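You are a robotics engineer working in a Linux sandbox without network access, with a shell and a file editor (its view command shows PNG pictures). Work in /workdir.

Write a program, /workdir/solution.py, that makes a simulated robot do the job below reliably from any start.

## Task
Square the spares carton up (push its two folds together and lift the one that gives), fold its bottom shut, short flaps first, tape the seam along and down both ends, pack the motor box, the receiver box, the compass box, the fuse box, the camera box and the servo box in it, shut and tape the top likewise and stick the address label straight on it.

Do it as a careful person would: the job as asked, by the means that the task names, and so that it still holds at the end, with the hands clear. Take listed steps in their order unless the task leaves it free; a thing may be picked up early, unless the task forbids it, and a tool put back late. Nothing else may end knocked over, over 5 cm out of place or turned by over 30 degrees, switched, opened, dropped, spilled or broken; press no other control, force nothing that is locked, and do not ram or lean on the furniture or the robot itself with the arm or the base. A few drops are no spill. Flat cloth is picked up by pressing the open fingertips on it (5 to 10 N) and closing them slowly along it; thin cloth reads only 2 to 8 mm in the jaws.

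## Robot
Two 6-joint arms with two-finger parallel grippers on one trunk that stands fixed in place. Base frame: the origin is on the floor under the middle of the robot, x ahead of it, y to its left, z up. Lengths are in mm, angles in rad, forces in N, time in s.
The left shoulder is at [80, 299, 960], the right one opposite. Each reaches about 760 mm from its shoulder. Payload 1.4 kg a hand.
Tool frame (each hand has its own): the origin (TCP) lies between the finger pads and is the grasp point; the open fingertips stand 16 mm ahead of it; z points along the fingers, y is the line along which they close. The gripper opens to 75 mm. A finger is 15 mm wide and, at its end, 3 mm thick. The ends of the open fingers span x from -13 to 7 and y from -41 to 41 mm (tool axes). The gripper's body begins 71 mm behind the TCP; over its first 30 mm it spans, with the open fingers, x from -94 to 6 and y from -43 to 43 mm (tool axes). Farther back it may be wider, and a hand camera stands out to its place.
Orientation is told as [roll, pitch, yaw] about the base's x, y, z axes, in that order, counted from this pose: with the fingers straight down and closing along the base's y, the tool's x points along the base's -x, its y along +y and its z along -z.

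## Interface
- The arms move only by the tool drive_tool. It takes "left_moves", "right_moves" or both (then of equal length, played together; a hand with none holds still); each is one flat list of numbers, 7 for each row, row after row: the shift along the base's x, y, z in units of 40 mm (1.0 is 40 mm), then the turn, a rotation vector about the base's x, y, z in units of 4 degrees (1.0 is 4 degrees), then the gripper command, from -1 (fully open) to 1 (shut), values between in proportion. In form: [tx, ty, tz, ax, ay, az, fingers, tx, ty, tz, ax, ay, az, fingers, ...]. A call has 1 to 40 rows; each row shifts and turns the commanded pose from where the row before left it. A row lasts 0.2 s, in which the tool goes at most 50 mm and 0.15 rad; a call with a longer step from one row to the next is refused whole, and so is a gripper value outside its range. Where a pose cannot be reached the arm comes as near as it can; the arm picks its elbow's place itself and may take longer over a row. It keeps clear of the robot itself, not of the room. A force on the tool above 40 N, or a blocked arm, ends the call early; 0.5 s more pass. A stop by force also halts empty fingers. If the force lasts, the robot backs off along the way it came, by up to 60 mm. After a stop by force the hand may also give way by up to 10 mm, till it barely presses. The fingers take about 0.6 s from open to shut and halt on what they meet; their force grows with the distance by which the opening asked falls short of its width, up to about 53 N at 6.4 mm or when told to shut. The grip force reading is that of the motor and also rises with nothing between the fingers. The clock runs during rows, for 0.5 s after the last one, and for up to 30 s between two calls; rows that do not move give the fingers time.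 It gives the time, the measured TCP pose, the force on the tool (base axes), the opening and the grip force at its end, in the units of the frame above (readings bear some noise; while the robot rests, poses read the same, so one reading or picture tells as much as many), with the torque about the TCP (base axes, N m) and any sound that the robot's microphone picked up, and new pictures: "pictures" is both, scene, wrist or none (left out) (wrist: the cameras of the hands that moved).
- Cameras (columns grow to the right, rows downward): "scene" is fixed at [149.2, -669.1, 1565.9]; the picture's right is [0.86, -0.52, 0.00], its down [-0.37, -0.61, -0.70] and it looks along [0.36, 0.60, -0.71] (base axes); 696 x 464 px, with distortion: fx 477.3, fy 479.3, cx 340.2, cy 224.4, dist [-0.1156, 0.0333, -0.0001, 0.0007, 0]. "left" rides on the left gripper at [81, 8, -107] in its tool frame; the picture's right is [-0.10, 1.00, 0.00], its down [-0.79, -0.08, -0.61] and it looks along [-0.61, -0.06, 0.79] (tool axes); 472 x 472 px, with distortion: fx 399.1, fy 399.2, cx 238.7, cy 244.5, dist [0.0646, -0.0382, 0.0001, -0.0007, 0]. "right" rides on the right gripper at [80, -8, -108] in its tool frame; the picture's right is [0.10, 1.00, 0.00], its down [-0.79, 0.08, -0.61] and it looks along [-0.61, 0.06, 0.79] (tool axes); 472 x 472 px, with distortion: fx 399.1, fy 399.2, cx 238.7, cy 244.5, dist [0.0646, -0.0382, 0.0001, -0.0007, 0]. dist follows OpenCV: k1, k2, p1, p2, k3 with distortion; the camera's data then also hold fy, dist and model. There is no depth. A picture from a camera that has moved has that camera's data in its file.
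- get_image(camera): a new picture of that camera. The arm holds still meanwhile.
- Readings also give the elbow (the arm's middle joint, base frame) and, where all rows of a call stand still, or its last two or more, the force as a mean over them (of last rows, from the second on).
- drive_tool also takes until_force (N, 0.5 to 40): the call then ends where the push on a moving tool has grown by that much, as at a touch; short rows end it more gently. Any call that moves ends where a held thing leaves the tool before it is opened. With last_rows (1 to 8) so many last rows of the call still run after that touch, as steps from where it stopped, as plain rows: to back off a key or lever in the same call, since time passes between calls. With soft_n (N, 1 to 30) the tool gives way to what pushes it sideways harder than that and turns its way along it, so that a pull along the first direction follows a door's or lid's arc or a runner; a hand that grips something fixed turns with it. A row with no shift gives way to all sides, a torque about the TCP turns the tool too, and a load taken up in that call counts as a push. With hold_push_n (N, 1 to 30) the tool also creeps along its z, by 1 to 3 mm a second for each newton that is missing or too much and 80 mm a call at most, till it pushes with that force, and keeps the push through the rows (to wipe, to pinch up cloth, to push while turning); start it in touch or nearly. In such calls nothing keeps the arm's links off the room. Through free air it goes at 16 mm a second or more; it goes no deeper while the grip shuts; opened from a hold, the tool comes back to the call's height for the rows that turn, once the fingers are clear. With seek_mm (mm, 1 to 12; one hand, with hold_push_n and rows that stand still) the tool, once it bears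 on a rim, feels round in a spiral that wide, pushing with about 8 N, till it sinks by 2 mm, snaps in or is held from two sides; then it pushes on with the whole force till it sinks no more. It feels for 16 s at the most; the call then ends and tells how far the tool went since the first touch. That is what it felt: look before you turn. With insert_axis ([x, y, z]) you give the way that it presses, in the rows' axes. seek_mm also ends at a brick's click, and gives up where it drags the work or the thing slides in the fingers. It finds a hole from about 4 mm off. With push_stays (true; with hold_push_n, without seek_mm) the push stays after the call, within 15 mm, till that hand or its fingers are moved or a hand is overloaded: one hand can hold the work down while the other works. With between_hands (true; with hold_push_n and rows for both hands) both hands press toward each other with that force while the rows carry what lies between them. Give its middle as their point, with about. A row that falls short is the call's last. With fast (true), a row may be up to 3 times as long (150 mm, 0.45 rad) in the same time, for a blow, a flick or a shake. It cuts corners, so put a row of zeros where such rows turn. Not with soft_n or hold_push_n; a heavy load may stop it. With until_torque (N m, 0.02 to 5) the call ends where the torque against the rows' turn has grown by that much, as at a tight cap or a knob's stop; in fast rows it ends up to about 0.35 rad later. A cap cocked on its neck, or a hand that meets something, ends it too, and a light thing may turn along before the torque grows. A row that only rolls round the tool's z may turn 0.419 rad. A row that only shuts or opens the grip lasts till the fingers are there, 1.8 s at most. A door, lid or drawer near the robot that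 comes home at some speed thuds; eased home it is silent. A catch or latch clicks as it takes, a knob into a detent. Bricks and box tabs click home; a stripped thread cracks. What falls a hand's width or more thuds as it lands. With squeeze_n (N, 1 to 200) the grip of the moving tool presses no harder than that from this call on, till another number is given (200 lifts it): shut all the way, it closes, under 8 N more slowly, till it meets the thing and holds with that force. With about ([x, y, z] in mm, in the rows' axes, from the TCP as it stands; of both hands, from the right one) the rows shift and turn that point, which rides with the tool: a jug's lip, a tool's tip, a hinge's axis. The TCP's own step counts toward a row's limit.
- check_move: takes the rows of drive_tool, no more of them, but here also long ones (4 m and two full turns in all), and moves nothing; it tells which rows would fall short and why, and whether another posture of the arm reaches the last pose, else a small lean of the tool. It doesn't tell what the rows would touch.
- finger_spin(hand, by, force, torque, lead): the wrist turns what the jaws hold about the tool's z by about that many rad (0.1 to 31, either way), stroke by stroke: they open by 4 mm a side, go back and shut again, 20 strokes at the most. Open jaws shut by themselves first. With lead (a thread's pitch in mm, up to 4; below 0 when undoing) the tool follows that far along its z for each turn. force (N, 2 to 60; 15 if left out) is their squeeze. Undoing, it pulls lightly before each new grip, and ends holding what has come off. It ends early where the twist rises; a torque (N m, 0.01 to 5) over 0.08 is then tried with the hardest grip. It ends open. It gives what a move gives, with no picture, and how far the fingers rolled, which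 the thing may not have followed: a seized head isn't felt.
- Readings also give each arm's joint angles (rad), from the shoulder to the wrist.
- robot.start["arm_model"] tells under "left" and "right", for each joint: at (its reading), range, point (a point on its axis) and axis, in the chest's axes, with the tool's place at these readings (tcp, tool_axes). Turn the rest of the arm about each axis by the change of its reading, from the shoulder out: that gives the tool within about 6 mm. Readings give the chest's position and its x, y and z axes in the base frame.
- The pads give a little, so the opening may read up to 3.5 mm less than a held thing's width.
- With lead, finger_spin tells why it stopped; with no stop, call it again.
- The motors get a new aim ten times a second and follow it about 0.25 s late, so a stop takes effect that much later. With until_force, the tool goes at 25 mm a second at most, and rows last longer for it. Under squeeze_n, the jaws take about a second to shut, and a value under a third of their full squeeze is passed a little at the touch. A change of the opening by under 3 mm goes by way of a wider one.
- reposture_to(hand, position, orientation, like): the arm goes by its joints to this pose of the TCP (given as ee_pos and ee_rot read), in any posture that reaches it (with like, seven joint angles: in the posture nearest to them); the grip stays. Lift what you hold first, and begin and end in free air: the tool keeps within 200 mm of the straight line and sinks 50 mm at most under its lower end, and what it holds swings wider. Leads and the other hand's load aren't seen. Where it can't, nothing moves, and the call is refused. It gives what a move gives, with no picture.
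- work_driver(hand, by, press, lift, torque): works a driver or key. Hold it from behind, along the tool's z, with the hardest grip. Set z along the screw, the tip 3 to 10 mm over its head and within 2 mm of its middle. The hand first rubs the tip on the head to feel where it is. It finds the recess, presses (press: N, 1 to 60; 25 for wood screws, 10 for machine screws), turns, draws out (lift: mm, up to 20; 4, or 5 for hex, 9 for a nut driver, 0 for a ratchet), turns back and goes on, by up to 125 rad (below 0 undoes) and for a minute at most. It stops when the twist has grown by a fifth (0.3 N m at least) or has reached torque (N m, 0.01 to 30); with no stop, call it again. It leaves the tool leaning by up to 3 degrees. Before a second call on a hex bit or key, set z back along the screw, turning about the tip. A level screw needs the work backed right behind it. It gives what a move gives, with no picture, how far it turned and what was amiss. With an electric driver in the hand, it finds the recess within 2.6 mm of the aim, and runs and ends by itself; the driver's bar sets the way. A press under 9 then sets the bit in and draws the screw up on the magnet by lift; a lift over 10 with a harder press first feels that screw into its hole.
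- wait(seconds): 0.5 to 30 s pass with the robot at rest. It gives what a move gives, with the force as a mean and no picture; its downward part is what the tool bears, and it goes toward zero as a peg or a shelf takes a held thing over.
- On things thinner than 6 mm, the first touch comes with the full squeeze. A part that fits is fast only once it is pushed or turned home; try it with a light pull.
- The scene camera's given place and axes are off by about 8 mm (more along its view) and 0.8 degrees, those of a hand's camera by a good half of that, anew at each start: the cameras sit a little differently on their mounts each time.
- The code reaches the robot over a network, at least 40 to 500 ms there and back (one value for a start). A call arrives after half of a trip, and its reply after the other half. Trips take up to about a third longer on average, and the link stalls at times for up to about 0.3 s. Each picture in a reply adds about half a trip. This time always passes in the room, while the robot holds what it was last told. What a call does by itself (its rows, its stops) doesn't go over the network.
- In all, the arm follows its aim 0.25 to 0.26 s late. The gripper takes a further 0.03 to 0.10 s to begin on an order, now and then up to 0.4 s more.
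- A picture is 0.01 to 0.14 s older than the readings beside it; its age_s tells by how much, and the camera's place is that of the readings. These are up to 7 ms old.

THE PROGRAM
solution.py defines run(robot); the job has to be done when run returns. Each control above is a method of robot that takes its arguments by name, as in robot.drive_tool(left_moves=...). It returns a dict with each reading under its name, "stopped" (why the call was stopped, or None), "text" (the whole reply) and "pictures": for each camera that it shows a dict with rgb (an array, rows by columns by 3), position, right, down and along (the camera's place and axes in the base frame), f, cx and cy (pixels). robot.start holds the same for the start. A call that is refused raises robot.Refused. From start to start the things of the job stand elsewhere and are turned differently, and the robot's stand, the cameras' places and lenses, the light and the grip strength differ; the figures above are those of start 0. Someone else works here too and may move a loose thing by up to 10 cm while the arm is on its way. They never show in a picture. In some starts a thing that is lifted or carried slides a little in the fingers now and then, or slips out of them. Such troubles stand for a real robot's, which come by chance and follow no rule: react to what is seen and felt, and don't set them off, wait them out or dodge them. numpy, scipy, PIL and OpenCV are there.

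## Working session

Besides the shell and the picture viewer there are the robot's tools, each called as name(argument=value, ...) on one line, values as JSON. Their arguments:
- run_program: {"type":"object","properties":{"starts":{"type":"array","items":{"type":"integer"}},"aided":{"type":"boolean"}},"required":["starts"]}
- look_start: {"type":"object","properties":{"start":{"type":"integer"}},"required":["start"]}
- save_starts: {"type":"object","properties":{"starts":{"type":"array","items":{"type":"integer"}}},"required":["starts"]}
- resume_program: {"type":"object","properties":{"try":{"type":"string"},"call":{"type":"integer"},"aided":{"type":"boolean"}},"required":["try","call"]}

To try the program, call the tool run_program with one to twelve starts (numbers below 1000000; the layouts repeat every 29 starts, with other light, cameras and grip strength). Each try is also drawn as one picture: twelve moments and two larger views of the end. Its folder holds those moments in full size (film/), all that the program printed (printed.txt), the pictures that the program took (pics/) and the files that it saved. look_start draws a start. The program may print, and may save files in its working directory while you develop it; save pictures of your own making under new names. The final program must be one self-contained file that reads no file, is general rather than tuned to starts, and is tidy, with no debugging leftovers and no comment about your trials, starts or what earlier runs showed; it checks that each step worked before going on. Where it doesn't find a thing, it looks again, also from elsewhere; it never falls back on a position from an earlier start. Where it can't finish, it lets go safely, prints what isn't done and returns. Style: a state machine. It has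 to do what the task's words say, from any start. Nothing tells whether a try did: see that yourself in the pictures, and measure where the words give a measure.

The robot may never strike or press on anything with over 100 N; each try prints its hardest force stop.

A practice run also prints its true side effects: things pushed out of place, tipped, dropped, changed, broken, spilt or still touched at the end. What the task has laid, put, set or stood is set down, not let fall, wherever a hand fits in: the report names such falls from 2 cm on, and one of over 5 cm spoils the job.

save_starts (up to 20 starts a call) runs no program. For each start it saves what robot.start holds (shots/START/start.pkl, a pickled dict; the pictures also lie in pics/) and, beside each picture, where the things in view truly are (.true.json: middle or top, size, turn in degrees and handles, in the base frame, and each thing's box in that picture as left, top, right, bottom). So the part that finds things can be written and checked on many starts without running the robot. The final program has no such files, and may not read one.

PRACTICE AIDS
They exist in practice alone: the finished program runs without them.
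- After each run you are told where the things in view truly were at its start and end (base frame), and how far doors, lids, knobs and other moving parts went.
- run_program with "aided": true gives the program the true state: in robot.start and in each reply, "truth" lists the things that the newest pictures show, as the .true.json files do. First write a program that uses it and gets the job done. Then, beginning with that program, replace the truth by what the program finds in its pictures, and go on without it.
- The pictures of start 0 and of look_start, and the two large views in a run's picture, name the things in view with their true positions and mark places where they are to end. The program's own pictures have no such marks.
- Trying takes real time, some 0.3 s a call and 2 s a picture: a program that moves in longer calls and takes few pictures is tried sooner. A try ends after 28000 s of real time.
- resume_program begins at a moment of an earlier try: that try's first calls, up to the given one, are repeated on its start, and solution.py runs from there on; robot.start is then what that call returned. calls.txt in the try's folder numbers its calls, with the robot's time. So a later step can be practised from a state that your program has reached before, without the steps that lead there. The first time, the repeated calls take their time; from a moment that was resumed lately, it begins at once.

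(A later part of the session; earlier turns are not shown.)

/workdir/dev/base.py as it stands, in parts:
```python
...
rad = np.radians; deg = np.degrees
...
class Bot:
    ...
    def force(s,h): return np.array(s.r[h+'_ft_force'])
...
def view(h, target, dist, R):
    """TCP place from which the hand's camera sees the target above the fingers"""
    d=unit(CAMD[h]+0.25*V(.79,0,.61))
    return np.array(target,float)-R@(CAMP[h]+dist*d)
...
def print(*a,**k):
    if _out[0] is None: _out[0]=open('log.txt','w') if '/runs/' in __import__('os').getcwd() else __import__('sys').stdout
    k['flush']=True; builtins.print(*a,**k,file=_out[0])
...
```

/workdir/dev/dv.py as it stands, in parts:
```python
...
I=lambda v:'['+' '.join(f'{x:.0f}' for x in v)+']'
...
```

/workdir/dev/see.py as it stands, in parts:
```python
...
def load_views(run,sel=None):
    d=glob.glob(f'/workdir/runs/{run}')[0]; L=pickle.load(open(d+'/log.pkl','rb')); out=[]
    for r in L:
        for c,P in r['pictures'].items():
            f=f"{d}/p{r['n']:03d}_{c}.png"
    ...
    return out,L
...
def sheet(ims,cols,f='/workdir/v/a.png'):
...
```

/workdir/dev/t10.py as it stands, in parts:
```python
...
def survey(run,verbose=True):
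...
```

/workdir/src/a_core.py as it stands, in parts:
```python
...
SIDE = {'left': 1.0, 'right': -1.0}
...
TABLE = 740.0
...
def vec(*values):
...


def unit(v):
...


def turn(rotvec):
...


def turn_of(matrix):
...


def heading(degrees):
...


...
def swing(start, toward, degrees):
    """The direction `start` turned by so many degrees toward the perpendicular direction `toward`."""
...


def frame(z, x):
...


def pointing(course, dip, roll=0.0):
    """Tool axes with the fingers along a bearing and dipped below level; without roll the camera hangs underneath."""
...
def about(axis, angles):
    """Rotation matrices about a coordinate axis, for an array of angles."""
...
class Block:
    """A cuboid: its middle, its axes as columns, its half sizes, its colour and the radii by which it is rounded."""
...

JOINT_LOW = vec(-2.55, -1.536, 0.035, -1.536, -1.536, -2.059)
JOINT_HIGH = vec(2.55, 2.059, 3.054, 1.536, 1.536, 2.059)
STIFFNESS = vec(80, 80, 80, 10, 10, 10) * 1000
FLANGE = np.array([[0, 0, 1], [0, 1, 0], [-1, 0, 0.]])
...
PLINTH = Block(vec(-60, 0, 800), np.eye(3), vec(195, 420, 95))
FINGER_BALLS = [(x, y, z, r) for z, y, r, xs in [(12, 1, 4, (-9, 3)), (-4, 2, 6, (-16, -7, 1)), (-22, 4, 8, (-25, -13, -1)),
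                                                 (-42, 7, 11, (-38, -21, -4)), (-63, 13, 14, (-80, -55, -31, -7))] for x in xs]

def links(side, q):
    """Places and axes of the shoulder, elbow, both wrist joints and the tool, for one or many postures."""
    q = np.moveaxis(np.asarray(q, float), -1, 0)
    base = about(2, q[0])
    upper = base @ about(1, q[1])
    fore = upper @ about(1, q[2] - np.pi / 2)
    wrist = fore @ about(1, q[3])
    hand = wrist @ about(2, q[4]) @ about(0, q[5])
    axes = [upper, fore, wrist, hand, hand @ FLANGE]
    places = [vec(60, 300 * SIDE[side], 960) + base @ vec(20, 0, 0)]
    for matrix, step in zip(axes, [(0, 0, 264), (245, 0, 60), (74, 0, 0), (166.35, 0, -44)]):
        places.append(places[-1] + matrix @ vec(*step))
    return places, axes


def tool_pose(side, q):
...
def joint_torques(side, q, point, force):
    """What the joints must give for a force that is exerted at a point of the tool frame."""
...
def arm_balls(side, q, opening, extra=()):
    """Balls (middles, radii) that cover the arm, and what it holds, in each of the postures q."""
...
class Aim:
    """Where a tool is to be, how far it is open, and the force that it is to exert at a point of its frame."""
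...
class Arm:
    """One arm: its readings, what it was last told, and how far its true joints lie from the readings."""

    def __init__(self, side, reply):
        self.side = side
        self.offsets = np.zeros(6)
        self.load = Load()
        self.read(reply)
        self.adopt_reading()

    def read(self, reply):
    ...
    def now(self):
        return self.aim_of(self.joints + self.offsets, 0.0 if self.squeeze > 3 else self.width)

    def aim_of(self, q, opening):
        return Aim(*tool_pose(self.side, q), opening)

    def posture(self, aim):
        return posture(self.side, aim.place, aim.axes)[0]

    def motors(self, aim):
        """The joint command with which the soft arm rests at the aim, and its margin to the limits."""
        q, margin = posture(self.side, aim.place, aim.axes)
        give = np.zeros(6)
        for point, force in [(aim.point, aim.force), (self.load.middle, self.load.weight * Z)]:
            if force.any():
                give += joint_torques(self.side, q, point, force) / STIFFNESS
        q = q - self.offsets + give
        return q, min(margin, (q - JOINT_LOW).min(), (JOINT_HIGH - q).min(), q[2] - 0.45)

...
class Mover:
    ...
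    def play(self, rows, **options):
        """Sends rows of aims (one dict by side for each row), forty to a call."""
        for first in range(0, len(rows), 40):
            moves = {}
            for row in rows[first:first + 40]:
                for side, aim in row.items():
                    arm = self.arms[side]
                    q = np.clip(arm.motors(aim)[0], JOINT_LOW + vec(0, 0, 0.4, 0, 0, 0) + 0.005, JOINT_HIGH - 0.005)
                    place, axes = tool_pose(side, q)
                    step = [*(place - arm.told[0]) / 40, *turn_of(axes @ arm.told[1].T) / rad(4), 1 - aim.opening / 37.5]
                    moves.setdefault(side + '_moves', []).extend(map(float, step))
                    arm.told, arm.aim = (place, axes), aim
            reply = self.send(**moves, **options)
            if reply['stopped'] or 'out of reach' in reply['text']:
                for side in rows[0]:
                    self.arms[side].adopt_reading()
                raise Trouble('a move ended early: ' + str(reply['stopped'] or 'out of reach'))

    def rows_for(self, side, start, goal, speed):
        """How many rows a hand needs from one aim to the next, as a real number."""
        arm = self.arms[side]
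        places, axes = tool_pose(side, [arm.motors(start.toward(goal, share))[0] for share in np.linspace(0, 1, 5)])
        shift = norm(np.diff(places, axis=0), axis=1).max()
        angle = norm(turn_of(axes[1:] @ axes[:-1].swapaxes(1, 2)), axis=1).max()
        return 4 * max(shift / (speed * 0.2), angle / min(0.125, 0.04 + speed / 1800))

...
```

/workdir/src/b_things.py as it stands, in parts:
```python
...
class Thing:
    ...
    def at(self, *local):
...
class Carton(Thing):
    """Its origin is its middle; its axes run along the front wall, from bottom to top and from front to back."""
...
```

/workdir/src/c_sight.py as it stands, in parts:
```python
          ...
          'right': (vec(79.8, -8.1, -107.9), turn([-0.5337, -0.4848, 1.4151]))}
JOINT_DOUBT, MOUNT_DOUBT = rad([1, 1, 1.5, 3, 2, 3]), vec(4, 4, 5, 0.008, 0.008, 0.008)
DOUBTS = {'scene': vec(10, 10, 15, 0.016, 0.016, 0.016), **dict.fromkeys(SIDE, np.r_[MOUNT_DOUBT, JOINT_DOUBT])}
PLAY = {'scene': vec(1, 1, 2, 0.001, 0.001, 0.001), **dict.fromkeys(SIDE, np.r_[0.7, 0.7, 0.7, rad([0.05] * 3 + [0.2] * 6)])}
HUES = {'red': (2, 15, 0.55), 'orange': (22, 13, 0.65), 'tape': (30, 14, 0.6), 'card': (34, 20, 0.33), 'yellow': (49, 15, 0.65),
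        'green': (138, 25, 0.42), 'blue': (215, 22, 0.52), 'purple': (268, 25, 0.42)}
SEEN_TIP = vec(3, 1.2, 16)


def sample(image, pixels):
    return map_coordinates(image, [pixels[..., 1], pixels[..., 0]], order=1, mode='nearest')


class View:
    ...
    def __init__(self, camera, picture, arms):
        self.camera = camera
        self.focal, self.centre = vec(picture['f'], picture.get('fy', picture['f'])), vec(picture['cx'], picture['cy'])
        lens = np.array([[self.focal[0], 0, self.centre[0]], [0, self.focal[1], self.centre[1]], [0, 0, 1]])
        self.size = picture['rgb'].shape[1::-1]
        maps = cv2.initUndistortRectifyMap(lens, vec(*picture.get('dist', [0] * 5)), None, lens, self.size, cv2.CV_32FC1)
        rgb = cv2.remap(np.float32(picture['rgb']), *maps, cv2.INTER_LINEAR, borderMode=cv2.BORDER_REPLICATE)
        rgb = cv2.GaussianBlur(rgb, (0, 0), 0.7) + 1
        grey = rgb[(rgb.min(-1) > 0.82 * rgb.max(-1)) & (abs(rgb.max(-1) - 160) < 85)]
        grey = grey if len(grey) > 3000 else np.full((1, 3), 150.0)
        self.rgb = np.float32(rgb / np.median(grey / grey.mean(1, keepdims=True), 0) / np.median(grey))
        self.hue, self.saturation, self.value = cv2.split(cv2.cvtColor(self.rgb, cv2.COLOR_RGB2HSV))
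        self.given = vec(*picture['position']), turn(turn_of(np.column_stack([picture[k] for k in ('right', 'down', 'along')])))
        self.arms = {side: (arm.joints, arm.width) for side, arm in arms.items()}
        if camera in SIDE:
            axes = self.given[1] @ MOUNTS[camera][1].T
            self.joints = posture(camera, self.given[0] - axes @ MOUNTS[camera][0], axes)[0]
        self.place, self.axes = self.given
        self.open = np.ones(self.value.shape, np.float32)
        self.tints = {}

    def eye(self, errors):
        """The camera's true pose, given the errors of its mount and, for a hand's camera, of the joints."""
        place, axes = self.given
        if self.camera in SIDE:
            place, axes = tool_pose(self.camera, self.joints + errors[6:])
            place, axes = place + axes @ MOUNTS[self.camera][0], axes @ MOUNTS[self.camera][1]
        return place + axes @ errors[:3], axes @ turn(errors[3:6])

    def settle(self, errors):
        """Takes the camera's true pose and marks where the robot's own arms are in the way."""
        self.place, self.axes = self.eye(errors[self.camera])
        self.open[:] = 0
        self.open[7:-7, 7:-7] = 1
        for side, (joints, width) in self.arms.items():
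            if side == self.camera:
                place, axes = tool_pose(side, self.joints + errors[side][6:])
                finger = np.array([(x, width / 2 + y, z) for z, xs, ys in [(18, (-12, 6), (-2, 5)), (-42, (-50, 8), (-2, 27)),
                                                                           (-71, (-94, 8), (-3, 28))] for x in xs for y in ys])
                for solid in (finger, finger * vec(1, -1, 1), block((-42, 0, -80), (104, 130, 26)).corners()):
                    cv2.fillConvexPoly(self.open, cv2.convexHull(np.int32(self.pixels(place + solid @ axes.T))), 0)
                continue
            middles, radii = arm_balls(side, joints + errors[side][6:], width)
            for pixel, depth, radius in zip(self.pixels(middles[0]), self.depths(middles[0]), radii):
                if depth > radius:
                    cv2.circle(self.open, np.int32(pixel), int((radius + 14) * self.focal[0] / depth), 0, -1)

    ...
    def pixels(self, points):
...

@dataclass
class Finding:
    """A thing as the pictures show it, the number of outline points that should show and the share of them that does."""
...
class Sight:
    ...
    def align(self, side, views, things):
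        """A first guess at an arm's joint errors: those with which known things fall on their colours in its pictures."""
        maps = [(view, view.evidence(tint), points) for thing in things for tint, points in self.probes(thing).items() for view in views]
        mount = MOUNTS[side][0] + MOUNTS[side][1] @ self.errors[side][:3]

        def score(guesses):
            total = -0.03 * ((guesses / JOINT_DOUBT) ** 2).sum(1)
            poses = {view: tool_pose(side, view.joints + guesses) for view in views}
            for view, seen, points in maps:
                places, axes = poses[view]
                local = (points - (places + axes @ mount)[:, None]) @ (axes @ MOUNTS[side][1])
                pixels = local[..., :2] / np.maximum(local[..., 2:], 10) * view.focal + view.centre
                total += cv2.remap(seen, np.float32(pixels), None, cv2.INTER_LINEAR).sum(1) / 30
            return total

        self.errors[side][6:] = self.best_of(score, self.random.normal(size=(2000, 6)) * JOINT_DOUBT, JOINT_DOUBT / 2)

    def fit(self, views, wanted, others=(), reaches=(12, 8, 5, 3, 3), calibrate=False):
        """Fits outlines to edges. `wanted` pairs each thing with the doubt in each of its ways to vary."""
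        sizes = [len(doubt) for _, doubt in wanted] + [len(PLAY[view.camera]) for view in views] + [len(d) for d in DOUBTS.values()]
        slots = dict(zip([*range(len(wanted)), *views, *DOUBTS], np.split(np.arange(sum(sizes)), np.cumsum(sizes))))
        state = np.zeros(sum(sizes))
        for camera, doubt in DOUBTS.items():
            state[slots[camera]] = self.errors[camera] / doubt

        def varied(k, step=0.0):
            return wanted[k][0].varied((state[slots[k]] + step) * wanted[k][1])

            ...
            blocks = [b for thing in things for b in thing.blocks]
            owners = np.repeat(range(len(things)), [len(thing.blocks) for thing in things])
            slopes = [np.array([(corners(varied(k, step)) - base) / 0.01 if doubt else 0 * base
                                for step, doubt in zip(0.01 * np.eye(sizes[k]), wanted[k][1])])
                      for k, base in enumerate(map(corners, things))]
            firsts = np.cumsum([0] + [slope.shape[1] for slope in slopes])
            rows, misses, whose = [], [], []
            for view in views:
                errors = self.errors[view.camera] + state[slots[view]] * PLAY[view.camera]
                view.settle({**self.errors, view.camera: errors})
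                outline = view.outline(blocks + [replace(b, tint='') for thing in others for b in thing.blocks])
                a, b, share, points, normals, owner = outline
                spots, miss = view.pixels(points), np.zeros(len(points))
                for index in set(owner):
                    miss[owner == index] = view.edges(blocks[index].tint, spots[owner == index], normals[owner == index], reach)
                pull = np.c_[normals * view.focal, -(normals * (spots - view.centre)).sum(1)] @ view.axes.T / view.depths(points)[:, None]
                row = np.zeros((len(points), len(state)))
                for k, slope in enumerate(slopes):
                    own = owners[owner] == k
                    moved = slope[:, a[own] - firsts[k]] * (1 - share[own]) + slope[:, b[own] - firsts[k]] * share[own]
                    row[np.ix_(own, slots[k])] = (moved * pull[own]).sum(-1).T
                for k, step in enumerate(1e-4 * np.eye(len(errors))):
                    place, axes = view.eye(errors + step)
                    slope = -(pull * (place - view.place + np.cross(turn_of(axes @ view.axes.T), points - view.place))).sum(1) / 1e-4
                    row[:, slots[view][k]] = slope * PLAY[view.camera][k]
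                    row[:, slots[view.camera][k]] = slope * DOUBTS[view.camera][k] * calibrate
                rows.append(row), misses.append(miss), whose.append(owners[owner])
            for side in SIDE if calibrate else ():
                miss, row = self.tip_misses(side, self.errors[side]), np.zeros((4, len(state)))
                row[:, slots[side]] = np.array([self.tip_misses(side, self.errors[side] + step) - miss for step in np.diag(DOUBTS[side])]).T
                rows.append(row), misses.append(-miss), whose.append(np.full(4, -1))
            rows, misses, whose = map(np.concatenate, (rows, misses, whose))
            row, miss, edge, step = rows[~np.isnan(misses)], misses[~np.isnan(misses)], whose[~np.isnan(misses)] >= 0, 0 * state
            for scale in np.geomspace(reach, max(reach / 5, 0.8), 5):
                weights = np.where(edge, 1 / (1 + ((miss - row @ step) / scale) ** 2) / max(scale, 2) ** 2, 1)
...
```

View /workdir/v/a.png

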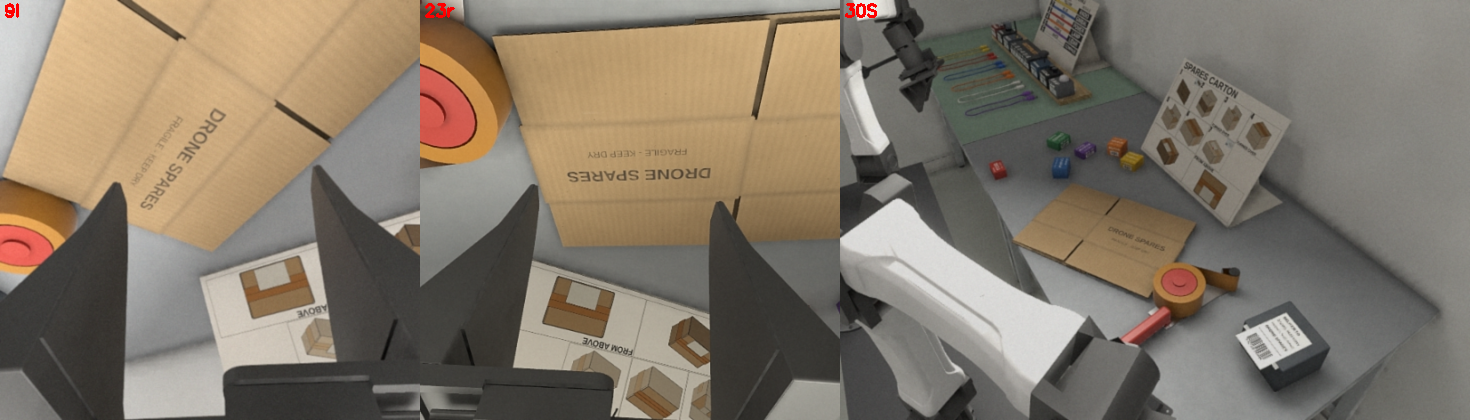

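```bash
cd /workdir; mkdir -p old/v2 && cp src/*.py dev/dv.py dev/see.py old/v2/ && python3 - <<'E'
import re
s=open('src/a_core.py').read()
a=s.index('def links(side, q):'); b=s.index('@dataclass\nclass Aim:')
s=s[:a]+'''class Chain:
    """The links of an arm, given the errors of its six joint readings, of its foot's place and of its foot's tilt."""

    def __init__(self, side, errors=np.zeros(11)):
        self.side, self.offsets = side, errors[..., :6]
        self.foot = vec(60, 300 * SIDE[side], 960) + errors[..., 6:9]
        self.stand = about(0, errors[..., 9]) @ about(1, errors[..., 10])

    def links(self, q):
        """Places and axes of the shoulder, elbow, both wrist joints and the tool, for one or many postures."""
        q = np.moveaxis(q + self.offsets, -1, 0)
        base = self.stand @ about(2, q[0])
        upper = base @ about(1, q[1])
        fore = upper @ about(1, q[2] - np.pi / 2)
        wrist = fore @ about(1, q[3])
        hand = wrist @ about(2, q[4]) @ about(0, q[5])
        axes = [upper, fore, wrist, hand, hand @ FLANGE]
        places = [self.foot + base @ vec(20, 0, 0)]
        for matrix, step in zip(axes, [(0, 0, 264), (245, 0, 60), (74, 0, 0), (166.35, 0, -44)]):
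            places.append(places[-1] + matrix @ vec(*step))
        return places, axes

    def tool(self, q):
        places, axes = self.links(q)
        return places[-1], axes[-1]

    def posture(self, place, axes):
        """The joint readings for one or many tool poses, and the margin to the arm's limits (below zero: out of reach)."""
        w = np.moveaxis((place - 166.35 * axes[..., 2] - 44 * axes[..., 0] - self.foot) @ self.stand, -1, 0)
        yaw = np.arctan2(w[1], w[0])
        m = np.moveaxis(about(2, -yaw) @ self.stand.T @ axes @ FLANGE.T, (-2, -1), (0, 1))
        pitch = (np.arctan2(-m[2, 0], m[0, 0]) + 2) % (2 * np.pi) - 2
        r, z = np.hypot(w[0], w[1]) - 20 - 74 * cos(pitch), w[2] + 74 * sin(pitch)
        upper, fore, reach = 264.0, np.hypot(245, 60), np.hypot(r, z)
        bend = np.arccos(np.clip((reach ** 2 - upper ** 2 - fore ** 2) / (2 * upper * fore), -1, 1))
        shoulder = np.arctan2(r, z) - np.arctan2(fore * sin(bend), upper + fore * cos(bend))
        elbow = bend + np.arctan2(60, 245)
        q = np.stack([yaw, shoulder, elbow, pitch - shoulder - elbow + np.pi / 2,
                      np.arcsin(np.clip(m[1, 0], -1, 1)), np.arctan2(-m[1, 2], m[1, 1])], -1) - self.offsets
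        return q, np.minimum(joint_margin(q), (upper + fore - reach - 4) / 100)

    def torques(self, q, point, force):
        """What the joints must give for a force that is exerted at a point of the tool frame."""
        places, axes = self.links(q)
        pivots = np.array([self.foot, *places[:4], places[3]])
        shafts = np.array([Z, *[axes[0][:, 1]] * 3, axes[2][:, 2], axes[3][:, 0]])
        return np.cross(shafts, places[-1] + axes[-1] @ point - pivots) @ force

    def balls(self, q, opening, extra=()):
        """Balls (middles, radii) that cover the arm, and what it holds, in each of the postures q."""
        hand = [(x, s * (opening / 2 + y), z, r) for x, y, z, r in FINGER_BALLS for s in (1, -1)]
        hand += [(x, y, -85, 16) for x in (-78, -44, -10) for y in (-28, 28)]
        hand += [(-44, 0, z, 31) for z in (-110, -145, -180)]
        hand += [(x, 8 * SIDE[self.side], -112, r) for x, r in [(5, 7), (25, 7), (45, 7), (65, 7), (86, 18)]]
        groups = [[(0, 0, z, r) for z, r in [(0, 52), (90, 34), (140, 34), (190, 34), (264, 52)]],
                  [(x, 0, 60, r) for x, r in [(35, 42), (95, 30), (140, 30), (185, 30), (245, 44)]],
                  [(40, 0, 45, 30), (74, 0, 65, 36)], [], hand + list(extra)]
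        groups = [np.reshape(group, (-1, 4)) for group in groups]
        middles = [place[:, None] + group[:, :3] @ matrix.swapaxes(1, 2)
                   for place, matrix, group in zip(*self.links(np.atleast_2d(q)), groups)]
        return np.concatenate(middles, 1), np.concatenate(groups)[:, 3]


def joint_margin(q):
    return np.minimum(q - JOINT_LOW, JOINT_HIGH - q).min(-1)


'''+s[b:]
for x,y in [("JOINT_LOW = vec(-2.55, -1.536, 0.035,","JOINT_LOW = vec(-2.55, -1.536, 0.44,"),
("        self.offsets = np.zeros(6)\n","        self.chain = self.nominal = Chain(side)\n"),
("and how far its true joints lie from the readings","and its chain of links as drawn and as it truly is"),
("self.aim_of(self.joints + self.offsets,","self.aim_of(self.joints,"),
("Aim(*tool_pose(self.side, q), opening)","Aim(*self.chain.tool(q), opening)"),
("posture(self.side, aim.place, aim.axes)","self.chain.posture(aim.place, aim.axes)"),
("joint_torques(self.side, q, point, force)","self.chain.torques(q, point, force)"),
("        q = q - self.offsets + give\n        return q, min(margin, (q - JOINT_LOW).min(), (JOINT_HIGH - q).min(), q[2] - 0.45)","        return q + give, min(margin, joint_margin(q + give))"),
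("JOINT_LOW + vec(0, 0, 0.4, 0, 0, 0) + 0.005","JOINT_LOW + 0.005"),
("place, axes = tool_pose(side, q)","place, axes = arm.nominal.tool(q)"),
("tool_pose(side, [arm.motors","arm.nominal.tool([arm.motors")]:
    assert x in s,x; s=s.replace(x,y)
open('src/a_core.py','w').write(s)
s=open('src/c_sight.py').read()
for x,y in [("JOINT_DOUBT, MOUNT_DOUBT = rad([1, 1, 1.5, 3, 2, 3]), vec(4, 4, 5, 0.008, 0.008, 0.008)","SAG = np.r_[np.zeros(8), -1.6, 0, rad(-0.78)]\nCHAIN_DOUBT = np.r_[rad([0.6, 0.4, 0.4, 2.7, 2, 2.5]), 8, 3, 1, rad([0.25, 0.35])]\nMOUNT_DOUBT = vec(3, 3, 5.5, 0.006, 0.006, 0.006)"),
("np.r_[MOUNT_DOUBT, JOINT_DOUBT]","np.r_[MOUNT_DOUBT, CHAIN_DOUBT]"),
("PLAY = {'scene': vec(1, 1, 2, 0.001, 0.001, 0.001), **dict.fromkeys(SIDE, np.r_[0.7, 0.7, 0.7, rad([0.05] * 3 + [0.2] * 6)])}","PLAY = {'scene': vec(1, 1, 2, 0.001, 0.001, 0.001), **dict.fromkeys(SIDE, vec(1, 1, 1, 0.004, 0.004, 0.004))}"),
("SEEN_TIP = vec(3, 1.2, 16)","SEEN_TIP = vec(3.5, 2.8, 16.8)"),
("def sample(image","def true_chain(side, errors):\n    return Chain(side, SAG + errors[..., 6:])\n\n\ndef sample(image"),
("posture(camera, self.given[0]","Chain(camera).posture(self.given[0]"),
("tool_pose(self.camera, self.joints + errors[6:])","true_chain(self.camera, errors).tool(self.joints)"),
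("tool_pose(side, self.joints + errors[side][6:])","true_chain(side, errors[side]).tool(self.joints)"),
("arm_balls(side, joints + errors[side][6:], width)","true_chain(side, errors[side]).balls(joints, width)"),
("(guesses / JOINT_DOUBT)","(guesses / CHAIN_DOUBT)"),
("tool_pose(side, view.joints + guesses)","Chain(side, SAG + guesses).tool(view.joints)"),
("size=(2000, 6)) * JOINT_DOUBT, JOINT_DOUBT / 2","size=(2000, 11)) * CHAIN_DOUBT, CHAIN_DOUBT / 2"),
("[len(PLAY[view.camera]) for view in views]","[6] * len(views)"),
("                errors = self.errors[view.camera] + state[slots[view]] * PLAY[view.camera]\n","                errors = self.errors[view.camera].copy()\n                errors[:6] += state[slots[view]] * PLAY[view.camera]\n"),
("""                for k, step in enumerate(1e-4 * np.eye(len(errors))):
                    place, axes = view.eye(errors + step)
                    slope = -(pull * (place - view.place + np.cross(turn_of(axes @ view.axes.T), points - view.place))).sum(1) / 1e-4
                    row[:, slots[view][k]] = slope * PLAY[view.camera][k]
                    row[:, slots[view.camera][k]] = slope * DOUBTS[view.camera][k] * calibrate
""","""                slope = np.zeros((len(points), len(errors)))
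                for k, step in enumerate(1e-4 * np.eye(len(errors) if calibrate else 6, len(errors))):
                    place, axes = view.eye(errors + step)
                    slope[:, k] = -(pull * (place - view.place + np.cross(turn_of(axes @ view.axes.T), points - view.place))).sum(1) / 1e-4
                row[:, slots[view]] = slope[:, :6] * PLAY[view.camera]
                row[:, slots[view.camera]] = slope * DOUBTS[view.camera] * calibrate
""")]:
    assert x in s,x; s=s.replace(x,y)
open('src/c_sight.py','w').write(s)
E
cat > /tmp/all.py <<'E'
import sys; sys.path.insert(0,'/workdir/dev')
from t10 import *
from multiprocessing import Pool
import io,contextlib
def one(d):
    with contextlib.redirect_stdout(io.StringIO()): S,V,F,TT=survey(os.path.basename(d),False)
    G=[f for f in F if f.thing.name in TT and f.support>.4]
    A=np.array([f.thing.place[:2] for f in G]); B=np.array([TT[f.thing.name].place[:2] for f in G]); a,b=[(P-P.mean(0))@[1,1j] for P in (A,B)]; k=(a*b.conj()).sum()/(abs(b)**2).sum()
    pickle.dump((S.errors,S.tips,{f.thing.name:f.thing for f in F}),open(d+'/cal.pkl','wb'))
    return f"{os.path.basename(d)} shift{I((A-B).mean(0))} rot{np.degrees(np.angle(k)):.2f} scale{abs(k):.3f} res{I(abs(a-b*k/abs(k)))} sup{I([10*f.support for f in F])} "+' '.join(str(np.degrees(S.errors[h][9:12]).round(1)) for h in SIDE)
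with Pool(2) as p:
    for r in p.imap(one,sorted(glob.glob('/workdir/runs/03[01]_*'))): print(r)
E
OMP_NUM_THREADS=1 python3 /tmp/all.py
```

```text
030_start1 shift[7 -2] rot-0.27 scale1.001 res[0 1 1 1 0 0 0] sup[10 0 0 9 10 10 10 10 8] [ 1.9 -2.2  3.5] [-5.5 -0.3 -1.5]
030_start4 shift[4 -2] rot-0.36 scale0.997 res[1 3 2 2 0 1 1 1 0] sup[10 10 9 10 9 10 9 9 10] [ 1.  -3.  -0.5] [-1.9  0.5 -0.4]
030_start7 shift[-3 0] rot-0.27 scale1.001 res[2 2 1 1 1 1 1 1 0] sup[9 10 9 9 10 10 9 10 9] [-0.3  0.1  0.1] [ 2.1  0.5 -1.6]
030_start8 shift[-4 5] rot0.45 scale0.993 res[1 5 5 2 1 2 1 2 1] sup[10 10 7 10 10 9 10 9 9] [-0.   1.5 -1.1] [-0.8  1.2 -5.8]
031_start13 shift[11 1] rot0.01 scale0.998 res[1 2 1 1 0 1 0 1 0] sup[10 9 8 10 10 10 9 9 8] [-2.9 -0.3 -1. ] [-2.6 -0.1  1. ]
031_start14 shift[7 -5] rot-0.27 scale0.998 res[0 2 1 1 0 1 1 0 1] sup[10 9 8 8 10 9 9 9 8] [-0.5 -1.3 -3.2] [-2.8 -1.8  0.3]
031_start17 shift[-10 0] rot0.19 scale0.998 res[0 2 0 0 1 1 0 1 1] sup[10 9 8 10 10 8 9 9 9] [2.5 0.1 1.1] [ 0.7  0.5 -4.7]
031_start19 shift[0 0] rot0.08 scale0.998 res[0 2 1 1 1 0 1 0 1] sup[10 9 8 7 9 10 9 9 9] [ 2.  -0.8  3.3] [-3.3 -1.8 -0.1]
031_start2 shift[0 -2] rot-0.05 scale0.999 res[1 2 1 1 1 1 1 0 1] sup[10 9 7 10 9 10 10 9 10] [ 0.8  0.6 -1.3] [-1.6 -1.4 -2. ]
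031_start20 shift[3 -0] rot-0.22 scale0.998 res[1 2 1 1 1 1 1 0 1] sup[10 9 7 10 10 9 10 10 10] [-1.8 -2.2  3.6] [-0.2  1.6  0.7]
031_start22 shift[-8 0] rot0.04 scale0.999 res[1 2 1 1 0 1 0 1] sup[10 9 1 9 10 10 9 9 8] [ 1.1 -1.7 -0.9] [ 0.8 -0.   3.1]
031_start25 shift[5 -2] rot-0.06 scale0.999 res[1 2 1 0 0 1 1 1 0] sup[10 9 8 8 9 10 10 9 9] [-1.   0.6 -0.9] [-1.4 -2.1 -1.6]
031_start3 shift[0 2] rot0.12 scale0.999 res[0 2 0 1 1 1 1 0 1] sup[10 9 8 9 9 9 10 10 10] [-0.2 -0.8 -0.8] [-0.4  2.9  1.3]
031_start5 shift[-1 6] rot0.39 scale0.998 res[1 2 1 0 1 1 0 1 1] sup[10 9 8 10 10 10 9 10 10] [ 1.   2.5 -2.7] [-0.2  2.  -0.3]
031_start7 shift[-6 1] rot-0.13 scale1.001 res[1 1 1 1 1 1 0 1 0] sup[9 9 8 10 10 10 8 9 9] [-0.4  0.1 -0.1] [ 2.4  0.6 -1.1]
031_start9 shift[0 2] rot0.12 scale0.998 res[0 2 1 1 1 1 1 1 1] sup[10 9 7 9 9 9 10 9 9] [-1.   0.5 -1. ] [-0.2  2.9 -1.3]
```

```bash
cd /workdir; cat > /tmp/card.py <<'E'
import sys; sys.path.insert(0,'/workdir/dev')
from see import *
V,L=load_views('031_start9'); E,_,T=pickle.load(open('/workdir/runs/031_start9/cal.pkl','rb'))
for v in V: v.settle(E)
N={(v.n,v.camera[0]):v for v in V}
sc=(np.array([(1142,148),(1229,226),(1291,116),(1180,59)])-(840,0))*464/420
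def corners(x):
    R=turn(Z*rad(x[2])); up=R@swing(Z,X,x[5]); o=vec(x[0],x[1],742)
    return np.array([o+R[:,1]*a*x[3]/2+up*b*x[4] for a,b in [(1,0),(-1,0),(-1,1),(1,1)]])
f=least_squares(lambda x:np.r_[(N[30,'s'].pixels(corners(x))-sc).ravel(),N[9,'l'].pixels(corners(x)[1])-vec(200,275)*472/420],[750,100,0,300,300,30]); print(f.x,f.fun)
c=corners(f.x); u,w=np.meshgrid(np.arange(-200,200),np.arange(340,-20,-1)); P=(c[0]+c[1])/2+u[...,None]*unit(c[1]-c[0])+w[...,None]*unit(c[3]-c[0])
ims=[np.uint8(np.clip(cv2.remap(v.rgb,np.float32(v.pixels(P)),None,1)*140,0,255))[:,:,::-1].copy() for v in (N[30,'s'],N[23,'r'],N[9,'l'])]
for im in ims: im[40::50,::4]=(255,0,0); im[::4,::50]=(255,0,0)
sheet(ims,3)
E
python3 /tmp/card.py
```

```text
[767.91 114.76   0.9  412.68 299.07  27.7 ] [-1.64  2.16 -0.02  1.56 -1.15  2.41  1.49 -2.98  1.31  1.73]
```

View /workdir/v/a.png

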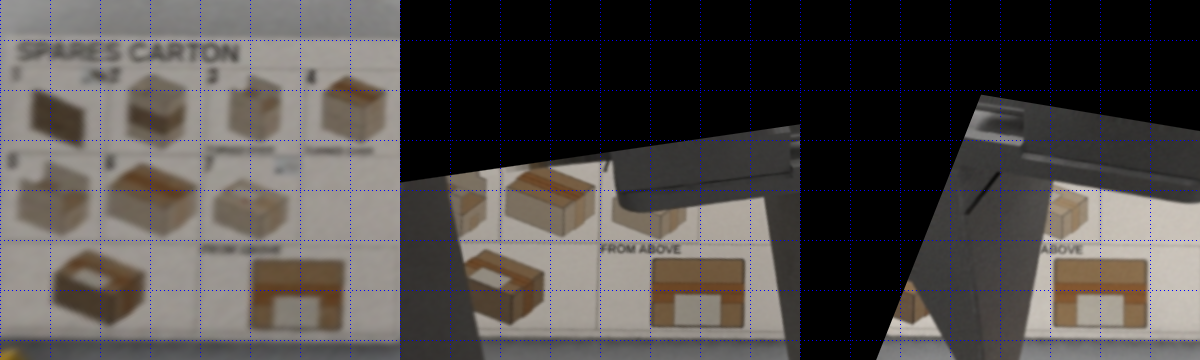

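```bash
cd /workdir; cat > dev/opt.py <<'E'
import os; os.environ['OMP_NUM_THREADS']='1'
import sys; sys.path[:0]=['/workdir/src','/workdir/dev']
from b_things import *
np.set_printoptions(precision=2,suppress=True,linewidth=200)
I=lambda v:'['+' '.join(f'{x:.0f}' for x in v)+']'
CH={h:Chain(h) for h in SIDE}
NAMES=[('sh',1),('upper',5),('fore',10),('wrist',12),('tip',16),('tip2',22),('finger',34),('fbase',42),('body',48),('motor',51),('rod',55),('cam',56),('load',999)]
def name(j): return [n for n,k in NAMES if j<k][0]
ALLOW=np.zeros(200); ALLOW[12:16]=100; ALLOW[16:22]=24; ALLOW[22:28]=17; ALLOW[28:34]=8; ALLOW[56:61]=100; ALLOW[61:63]=20; ALLOW[63:69]=12; ALLOW[0]=500
GUN_BALLS=[(0,0,z,14) for z in (-14,14)]+[(-11,16,z,9) for z in (-18,0,18)]+[(-45,20,z,18) for z in (-14,12)]+[(-104+28*cos(a),59+28*sin(a),0,32) for a in np.arange(6)*np.pi/3]+[(x,33,0,19) for x in range(-170,-290,-22)]
def touch(spot,n,R,F=0,w=0):
    l=n@R; return Aim.at(spot,R,w,-n*F if np.ndim(F)==0 else F,vec(-3-8*np.clip(3*l[0],-1,1),-2*l[1],16))
def score(steps,verbose=False,jm=150):
    """steps: (dict side->aim or (aim,balls), blocks)"""
    out=[]
    for k,(aims,blocks) in enumerate(steps):
        S={}
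        for h,a in aims.items():
            a,ex=a if isinstance(a,tuple) else (a,()); q,m=CH[h].posture(a.place,a.axes)
            if a.force.any(): m=min(m,joint_margin(q+CH[h].torques(q,a.point,a.force)/STIFFNESS))
            P,r=CH[h].balls(q,a.opening,ex); S[h]=(a,q,m,P[0],r)
        if len(S)==2: D=norm(S['left'][3][:,None]-S['right'][3],axis=-1)-S['left'][4][:,None]-S['right'][4]-8; D[12:34,12:34]+=15
        B=[PLINTH,*blocks]; M=np.array([b.middle for b in B]); A=np.array([b.axes for b in B]); H=np.array([b.half for b in B]); line=f'{k}'
        for h,(a,q,m,P,r) in S.items():
            over=abs((P-M[:,None])@A)-H[:,None]; g=np.minimum((norm(np.maximum(over,0),axis=-1)+np.minimum(over.max(-1),0)).min(0),P[:,2]-TABLE)-r+ALLOW[:len(r)]
            out+=[g.min(),m*jm]
            if verbose: line+=f' {h[0].upper()}{I(a.spot)} q{I(np.degrees(q))} m{m*jm:.0f} g{g.min():.0f}{name(g.argmin())}'
        if len(S)==2:
            out.append(D.min()); i,j=np.unravel_index(D.argmin(),D.shape); line+=f' | {D.min():.0f} {name(i)}-{name(j)}'
        if verbose: print(line)
    return np.array(out)
def soft(v,T=4): return -T*np.log(np.exp(-(v-v.min())/T).sum())+v.min()
def maximize(fn,x0,sig,gens=25,pop=24,seed=0):
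    rng=np.random.default_rng(seed); x=np.array(x0,float); sig=np.ones(len(x))*sig; best=(fn(x),x)
    for g in range(gens):
        P=x+sig*rng.normal(size=(pop,len(x))); v=np.array([fn(p) for p in P]); i=np.argsort(-v)[:pop//4]
        if v[i[0]]>best[0]: best=(v[i[0]],P[i[0]])
        sig=.65*sig+.35*np.sqrt(((P[i]-x)**2).mean(0)); x=P[i].mean(0)
    return best
def tune(make,x0,sig,show=False,tag='',pull=.0,**k):
    v,x=maximize(lambda x:soft(score(make(x)))-pull*abs(x-x0).sum(),x0,sig,**k); x=x.round(); print(tag,'min',round(score(make(x)).min()),I(x),flush=True)
    if show: score(make(x),True)
    return x
def standing(x,y,D,high,short=0,long=0):
    d=heading(D); z=871 if high else 795; C=Carton('c',vec(x,y,z),np.c_[-d,Z,np.cross(-d,Z)],90,np.r_[[0 if high else 90]*4,long,short,long,short])
    return C,C.place+50.5*Z,d,np.cross(d,Z)
E
cat > /tmp/o1.py <<'E'
import sys; sys.path.insert(0,'/workdir/dev')
from opt import *
from multiprocessing import Pool
def make(x,D,cx,cy):
    lean,b0,b1,b2,b3=x[:5]; b3=min(b3,42); b0=max(b0,95); gp,gR=vec(-191,33,0),frame(swing(-Z,X,np.clip(lean,-25,30)),X); ex=[(*(gR.T@(vec(*b[:3])-gp)),b[3]) for b in GUN_BALLS]; st=[]
    for high in (1,0):
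        C,o,d,f=standing(cx,cy,D,high,90,90); B=C.blocks[:4]+C.blocks[8::2]
        def roller(s,z,be,F=(0,0)):
            gx=swing(-d,-Z,be); GR=np.c_[gx,np.cross(-f,gx),-f]; return Aim.at(o+d*s+Z*z,GR@gR,22,d*F[0]+Z*F[1],-gR.T@gp),ex
        H1=touch(o+d*10,Z,pointing(D-180,x[5]),17,38); k=6 if high else 9
        H2=touch(o+d*np.clip(x[12],-20,80)+f*62,Z,pointing(D-180+x[k],x[k+1],x[k+2]),16)
        st+=[({'left':H1,'right':r},B) for r in (roller(-150,-45,b0),roller(-126,22,b0),roller(-50,14,b1))]
        st+=[({'left':H2,'right':r},B) for r in (roller(-50,14,b1),roller(0,14,b1*.7+b2*.3),roller(55,14,b1*.35+b2*.65),roller(110,14,b2),roller(128,10,b3),roller(126,-52,b3,(-5,0)),roller(135,-52,70))]
    return st
def one(a):
    D,cx,cy=a; return tune(lambda x:make(x,*a),[15,105,105,60,38,50,-50,25,-60,-50,25,-60,40],[8,8,8,10,4,6,20,12,30,20,12,30,25],tag=str(a),gens=18,show=len(sys.argv)>2)
if __name__=='__main__':
  with Pool(2) as p: p.map(one,eval(sys.argv[1]),1)
E
time python3 /tmp/o1.py "[(D,435,cy) for cy in (0,-60) for D in (105,115,125,135,145)]"
```

```text
(105, 435, 0) min -10 [-11 82 111 69 37 33 -5 31 -14 -21 31 -38 138]
(115, 435, 0) min 2 [-5 85 113 73 37 51 -19 20 -18 -20 12 -20 98]
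(125, 435, 0) min 15 [-0 110 108 63 50 52 -29 35 -25 -31 19 -33 116]
(135, 435, 0) min 18 [18 113 118 50 42 47 -37 26 -17 -32 33 -46 145]
(145, 435, 0) min 18 [21 81 103 64 42 45 -50 44 -61 -45 44 -54 115]
(105, 435, -60) min 3 [-7 108 110 70 33 29 -14 25 -15 -13 24 -32 209]
(115, 435, -60) min 8 [6 106 124 68 34 59 -27 19 -5 -21 16 -30 115]
(125, 435, -60) min 18 [5 118 122 61 37 38 -32 28 -25 -31 23 -21 131]
(135, 435, -60) min 18 [24 99 112 52 43 41 -42 36 -30 -38 44 -55 137]
(145, 435, -60) min 18 [19 96 95 54 39 38 -50 50 -58 -52 50 -60 149]
real	0m39.413s
user	1m10.277s
sys	0m0.099s
```

```bash
cd /workdir; cat > /tmp/o2.py <<'E'
import sys; sys.path.insert(0,'/workdir/dev')
from opt import *
from multiprocessing import Pool
from functools import cache
K=[0,90,165]
@cache
def scene(cx,cy,D,high,a):
    C,o,d,f=standing(cx,cy,D,high,a,0); A=np.c_[d,f,Z]
    return C.blocks[:4]+C.blocks[8:]+[Block(o-Z*82,A,vec(58,55,14)),Block(o-Z*63,A,vec(28,52,33))],o,d,f
def make(x,D,cx,cy):
    st=[]; x=x.reshape(2,3,3)
    for high in (1,0):
      for a in (0,45,90,115,140,165) if high else (0,90,165):
        B,o,d,f=scene(cx,cy,D,high,a); aims={}
        for i,h in enumerate(SIDE):
            n=d*SIDE[h]; le,si,sp=[np.interp(a,K,x[i,:,k]) for k in range(3)]; N=swing(n,Z,a)
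            R=frame(swing(swing(-Z,-n,le),f,si),n)@about(2,rad(sp))
            aims[h]=touch(o+n*111.5-3.5*Z+64*swing(Z,-n,a)+2*N,N,R,np.interp(a,[0,50,100,165],[6,8,4,3]))
        st.append((aims,B))
    return st
def one(a):
    return tune(lambda x:make(x,*a),np.array([45,0,0,39,0,0,10,0,0, 35,30,0,30,15,0,10,0,0.]),12,tag=str(a),gens=30,pop=28,show=len(sys.argv)>2,pull=.01)
if __name__=='__main__':
  with Pool(2) as p: p.map(one,eval(sys.argv[1]),1)
E
time python3 /tmp/o2.py "[(D,435,cy) for cy in (0,-60) for D in (90,105,115,125)]"
```

```text
(105, 435, 0) min 8 [49 11 -1 53 2 1 11 -1 3 30 36 40 60 5 1 10 -2 1]
(90, 435, 0) min 9 [39 14 -7 55 -3 -4 11 -1 1 33 34 25 60 -0 -8 11 -2 -1]
(115, 435, 0) min 9 [35 18 -3 53 -5 6 10 -4 5 40 36 7 57 6 6 11 1 0]
(125, 435, 0) min 8 [43 35 -26 54 -5 19 11 -3 3 36 37 37 49 11 17 11 9 10]
(90, 435, -60) min 8 [38 15 -2 57 -4 1 11 1 1 35 34 13 57 1 -3 11 -2 -1]
(105, 435, -60) min 9 [35 16 -2 56 -3 0 11 1 0 34 37 36 60 2 2 10 1 -0]
(115, 435, -60) min 6 [30 2 -27 54 7 -1 13 -3 -4 11 26 34 37 10 19 10 3 -3]
(125, 435, -60) min 9 [33 21 -10 70 -6 15 11 -3 4 34 40 23 37 11 17 11 2 1]
real	0m31.908s
user	0m56.462s
sys	0m0.114s
```

```bash
cd /workdir; python3 /tmp/o2.py "[(125,435,-20),(132,435,-20)]" v
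cat > /tmp/o3.py <<'E'
import sys; sys.path.insert(0,'/workdir/dev')
from opt import *
from multiprocessing import Pool
from functools import cache
@cache
def scene(cx,cy,D,high,a):
    C,o,d,f=standing(cx,cy,D,high,90,a)
    return C.blocks[:4]+C.blocks[8::2],o,d,f
def make(x,D,cx,cy):
    st=[]; x=x.reshape(2,2,3)
    for high in (1,0):
      for a in (-12,0,30,60,90):
        B,o,d,f=scene(cx,cy,D,high,max(a,0)); aims={}
        for i,h in enumerate(SIDE):
            n=f*SIDE[h]; c,dip,ro=[np.interp(a,[0,90],x[i,:,k]) for k in range(3)]; N=swing(n,Z,a)
            if i==0: c,ro=np.interp(a,[0,90],[x[0,0,0],0]),np.interp(a,[0,90],[x[0,0,2],0])
            aims[h]=touch(o+n*81.5+62*swing(Z,-n,a)+2*N,N,pointing(D-180+c,dip,ro),np.interp(a,[0,30,90],[3,9,6]))
        st.append((aims,B))
    return st
def one(a):
    return tune(lambda x:make(x,*a),np.array([-15,45,0,0,48,0, 110,35,-75,110,40,-75.]),12,tag=str(a),gens=25,show=len(sys.argv)>2,pull=.01)
if __name__=='__main__':
  with Pool(2) as p: p.map(one,eval(sys.argv[1]),1)
E
python3 /tmp/o3.py "[(125,435,-20)]" v
cat > /tmp/o4.py <<'E'
import sys; sys.path.insert(0,'/workdir/dev')
from opt import *
# clamp feasibility: for each hand, the best slack per (phi) with the tool x toward -n
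for D,z in [(90,885),(110,885),(125,885),(125,820)]:
  d=heading(D); f=np.cross(d,Z); c=vec(435,-20,z); B=[Block(c,np.c_[d,f,Z],vec(113,130,130))]
  for h in SIDE:
    n=d*SIDE[h]; row=[]
    for ph in range(-60,181,20):
        best=max((score([({h:touch(c+n*113,n,frame(swing(swing(f,-Z,ph),-n,le),-n),6)},B)]).min(),le) for le in (45,55,65,75))
        row.append(f'{ph}:{best[0]:.0f}/{best[1]}' if best[0]>0 else '.')
    print(D,z,h,*row)
E
python3 /tmp/o4.py
```

```text
(132, 435, -20) min 2 [54 2 -5 45 2 4 35 0 -0 32 43 22 35 18 39 3 3 -0]
(125, 435, -20) min 8 [26 12 -5 64 -5 4 11 -9 13 31 32 16 43 9 7 11 2 4]
0 L[359 64 982] q[-34 -16 132 10 -9 6] m113 g32tip2 R[511 -104 982] q[12 19 93 36 43 -95] m59 g22tip2 | 188 fbase-fbase
1 L[390 30 965] q[-38 -1 119 13 -6 9] m146 g38tip2 R[480 -70 965] q[18 27 79 54 40 -85] m75 g15body | 85 fbase-fbase
2 L[403 15 920] q[-39 9 114 12 -4 12] m155 g31body R[467 -55 920] q[22 42 59 71 38 -75] m43 g16body | 35 fbase-fbase
3 L[400 19 893] q[-39 12 115 11 -5 11] m153 g28fbase R[470 -59 893] q[26 43 62 69 27 -82] m51 g20body | 15 fbase-fbase
4 L[389 31 870] q[-38 13 118 11 -6 10] m147 g6fbase R[481 -71 870] q[29 44 63 68 15 -91] m53 g25body | 22 fbase-body
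5 L[373 49 857] q[-37 12 121 13 -6 9] m139 g2finger R[497 -89 857] q[30 47 63 68 4 -102] m42 g14wrist | 47 fbase-body
6 L[359 64 906] q[-34 -8 145 -10 -9 6] m79 g32tip2 R[511 -104 906] q[12 24 104 20 43 -95] m59 g22tip2 | 188 fbase-fbase
7 L[403 15 844] q[-39 17 124 -6 -4 12] m131 g31body R[467 -55 844] q[22 44 73 55 38 -75] m85 g16body | 35 fbase-fbase
8 L[373 49 781] q[-37 23 128 -5 -6 9] m121 g2finger R[497 -89 781] q[30 51 72 54 4 -102] m42 g14wrist | 47 fbase-body
0 L[370 73 982] q[-40 4 100 48 5 14] m105 g24tip2 R[500 -113 982] q[13 22 84 51 37 -96] m56 g23tip2 | 136 fbase-fbase
1 L[396 35 965] q[-35 2 113 21 -10 17] m161 g38tip2 R[474 -75 965] q[18 30 72 66 40 -99] m49 g23body | 86 fbase-fbase
2 L[408 19 920] q[-28 6 132 -18 -29 7] m110 g23body R[462 -59 920] q[20 45 57 81 44 -104] m18 g20body | 84 tip-tip
3 L[405 23 893] q[-31 13 116 9 -23 18] m151 g23fbase R[465 -63 893] q[23 45 60 75 33 -98] m33 g25body | 39 fbase-fbase
4 L[396 36 870] q[-34 23 100 33 -17 25] m134 g15fbase R[474 -76 870] q[26 46 60 73 22 -95] m40 g23fbase | 15 fbase-fbase
5 L[382 56 857] q[-35 34 84 55 -12 31] m76 g8fbase R[488 -96 857] q[27 48 59 72 11 -94] m42 g8fbase | 14 fbase-fbase
6 L[370 73 906] q[-40 7 115 31 5 14] m150 g24tip2 R[500 -113 906] q[13 25 97 34 37 -96] m56 g23tip2 | 136 fbase-fbase
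7 L[408 19 844] q[-28 20 138 -38 -29 7] m94 g23body R[462 -59 844] q[20 47 70 65 44 -104] m37 g20body | 84 tip-tip
8 L[382 56 781] q[-35 40 92 41 -12 31] m114 g8fbase R[488 -96 781] q[27 52 70 58 11 -94] m62 g8fbase | 14 fbase-fbase
(125, 435, -20) min 30 [-34 25 -48 8 57 0 111 27 -68 112 41 -78]
0 L[514 35 982] q[-13 48 52 53 -62 12] m38 g42finger R[356 -75 982] q[34 -25 148 -5 19 -78] m69 g47tip2 | 198 tip-tip
1 L[503 28 984] q[-14 44 58 48 -61 10] m51 g30finger R[367 -68 984] q[35 -21 146 -6 19 -78] m76 g35tip2 | 172 tip-tip
2 L[478 10 976] q[-21 30 77 35 -43 9] m107 g32tip2 R[392 -50 976] q[36 -12 137 -2 17 -83] m92 g38tip2 | 108 tip-tip
3 L[459 -3 954] q[-30 26 83 34 -24 12] m125 g35tip2 R[411 -37 954] q[36 -3 132 -0 16 -87] m81 g37tip2 | 59 tip-tip
4 L[451 -9 924] q[-36 30 79 40 -10 16] m115 g37tip2 R[419 -31 924] q[36 3 129 0 16 -92] m68 g31fbase | 34 body-body
5 L[514 35 906] q[-13 50 67 37 -62 12] m63 g42finger R[356 -75 906] q[34 -10 160 -31 19 -78] m38 g47tip2 | 198 tip-tip
6 L[503 28 908] q[-14 47 71 33 -61 10] m65 g30finger R[367 -68 908] q[35 -8 158 -31 19 -78] m46 g35tip2 | 172 tip-tip
7 L[478 10 900] q[-21 33 90 19 -43 9] m107 g32tip2 R[392 -50 900] q[36 -0 148 -24 17 -83] m71 g38tip2 | 108 tip-tip
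8 L[459 -3 878] q[-30 30 95 18 -24 12] m162 g35tip2 R[411 -37 878] q[36 8 141 -21 16 -87] m81 g37tip2 | 59 tip-tip
9 L[451 -9 848] q[-36 34 90 24 -10 16] m159 g37tip2 R[419 -31 848] q[36 15 137 -19 16 -92] m68 g31fbase | 34 body-body
90 885 left . . . 0:4/75 20:38/75 40:38/75 60:38/75 80:38/65 100:38/65 120:38/65 140:29/75 . .
90 885 right . . . 0:4/75 20:38/65 40:38/65 60:38/65 80:38/65 100:38/65 120:37/75 . . .
110 885 left . . . . . 40:10/55 . . . . . . .
110 885 right . . . 0:23/55 20:32/55 40:37/55 60:38/65 80:27/55 . . . . .
125 885 left . . . . . . . . . . . . .
125 885 right . . . 0:12/45 20:23/55 40:19/55 60:15/45 . . . . . .
125 820 left . . . . . . . . . . . . .
125 820 right . . . 0:12/45 20:23/55 40:20/55 60:15/45 . . . . . .
```

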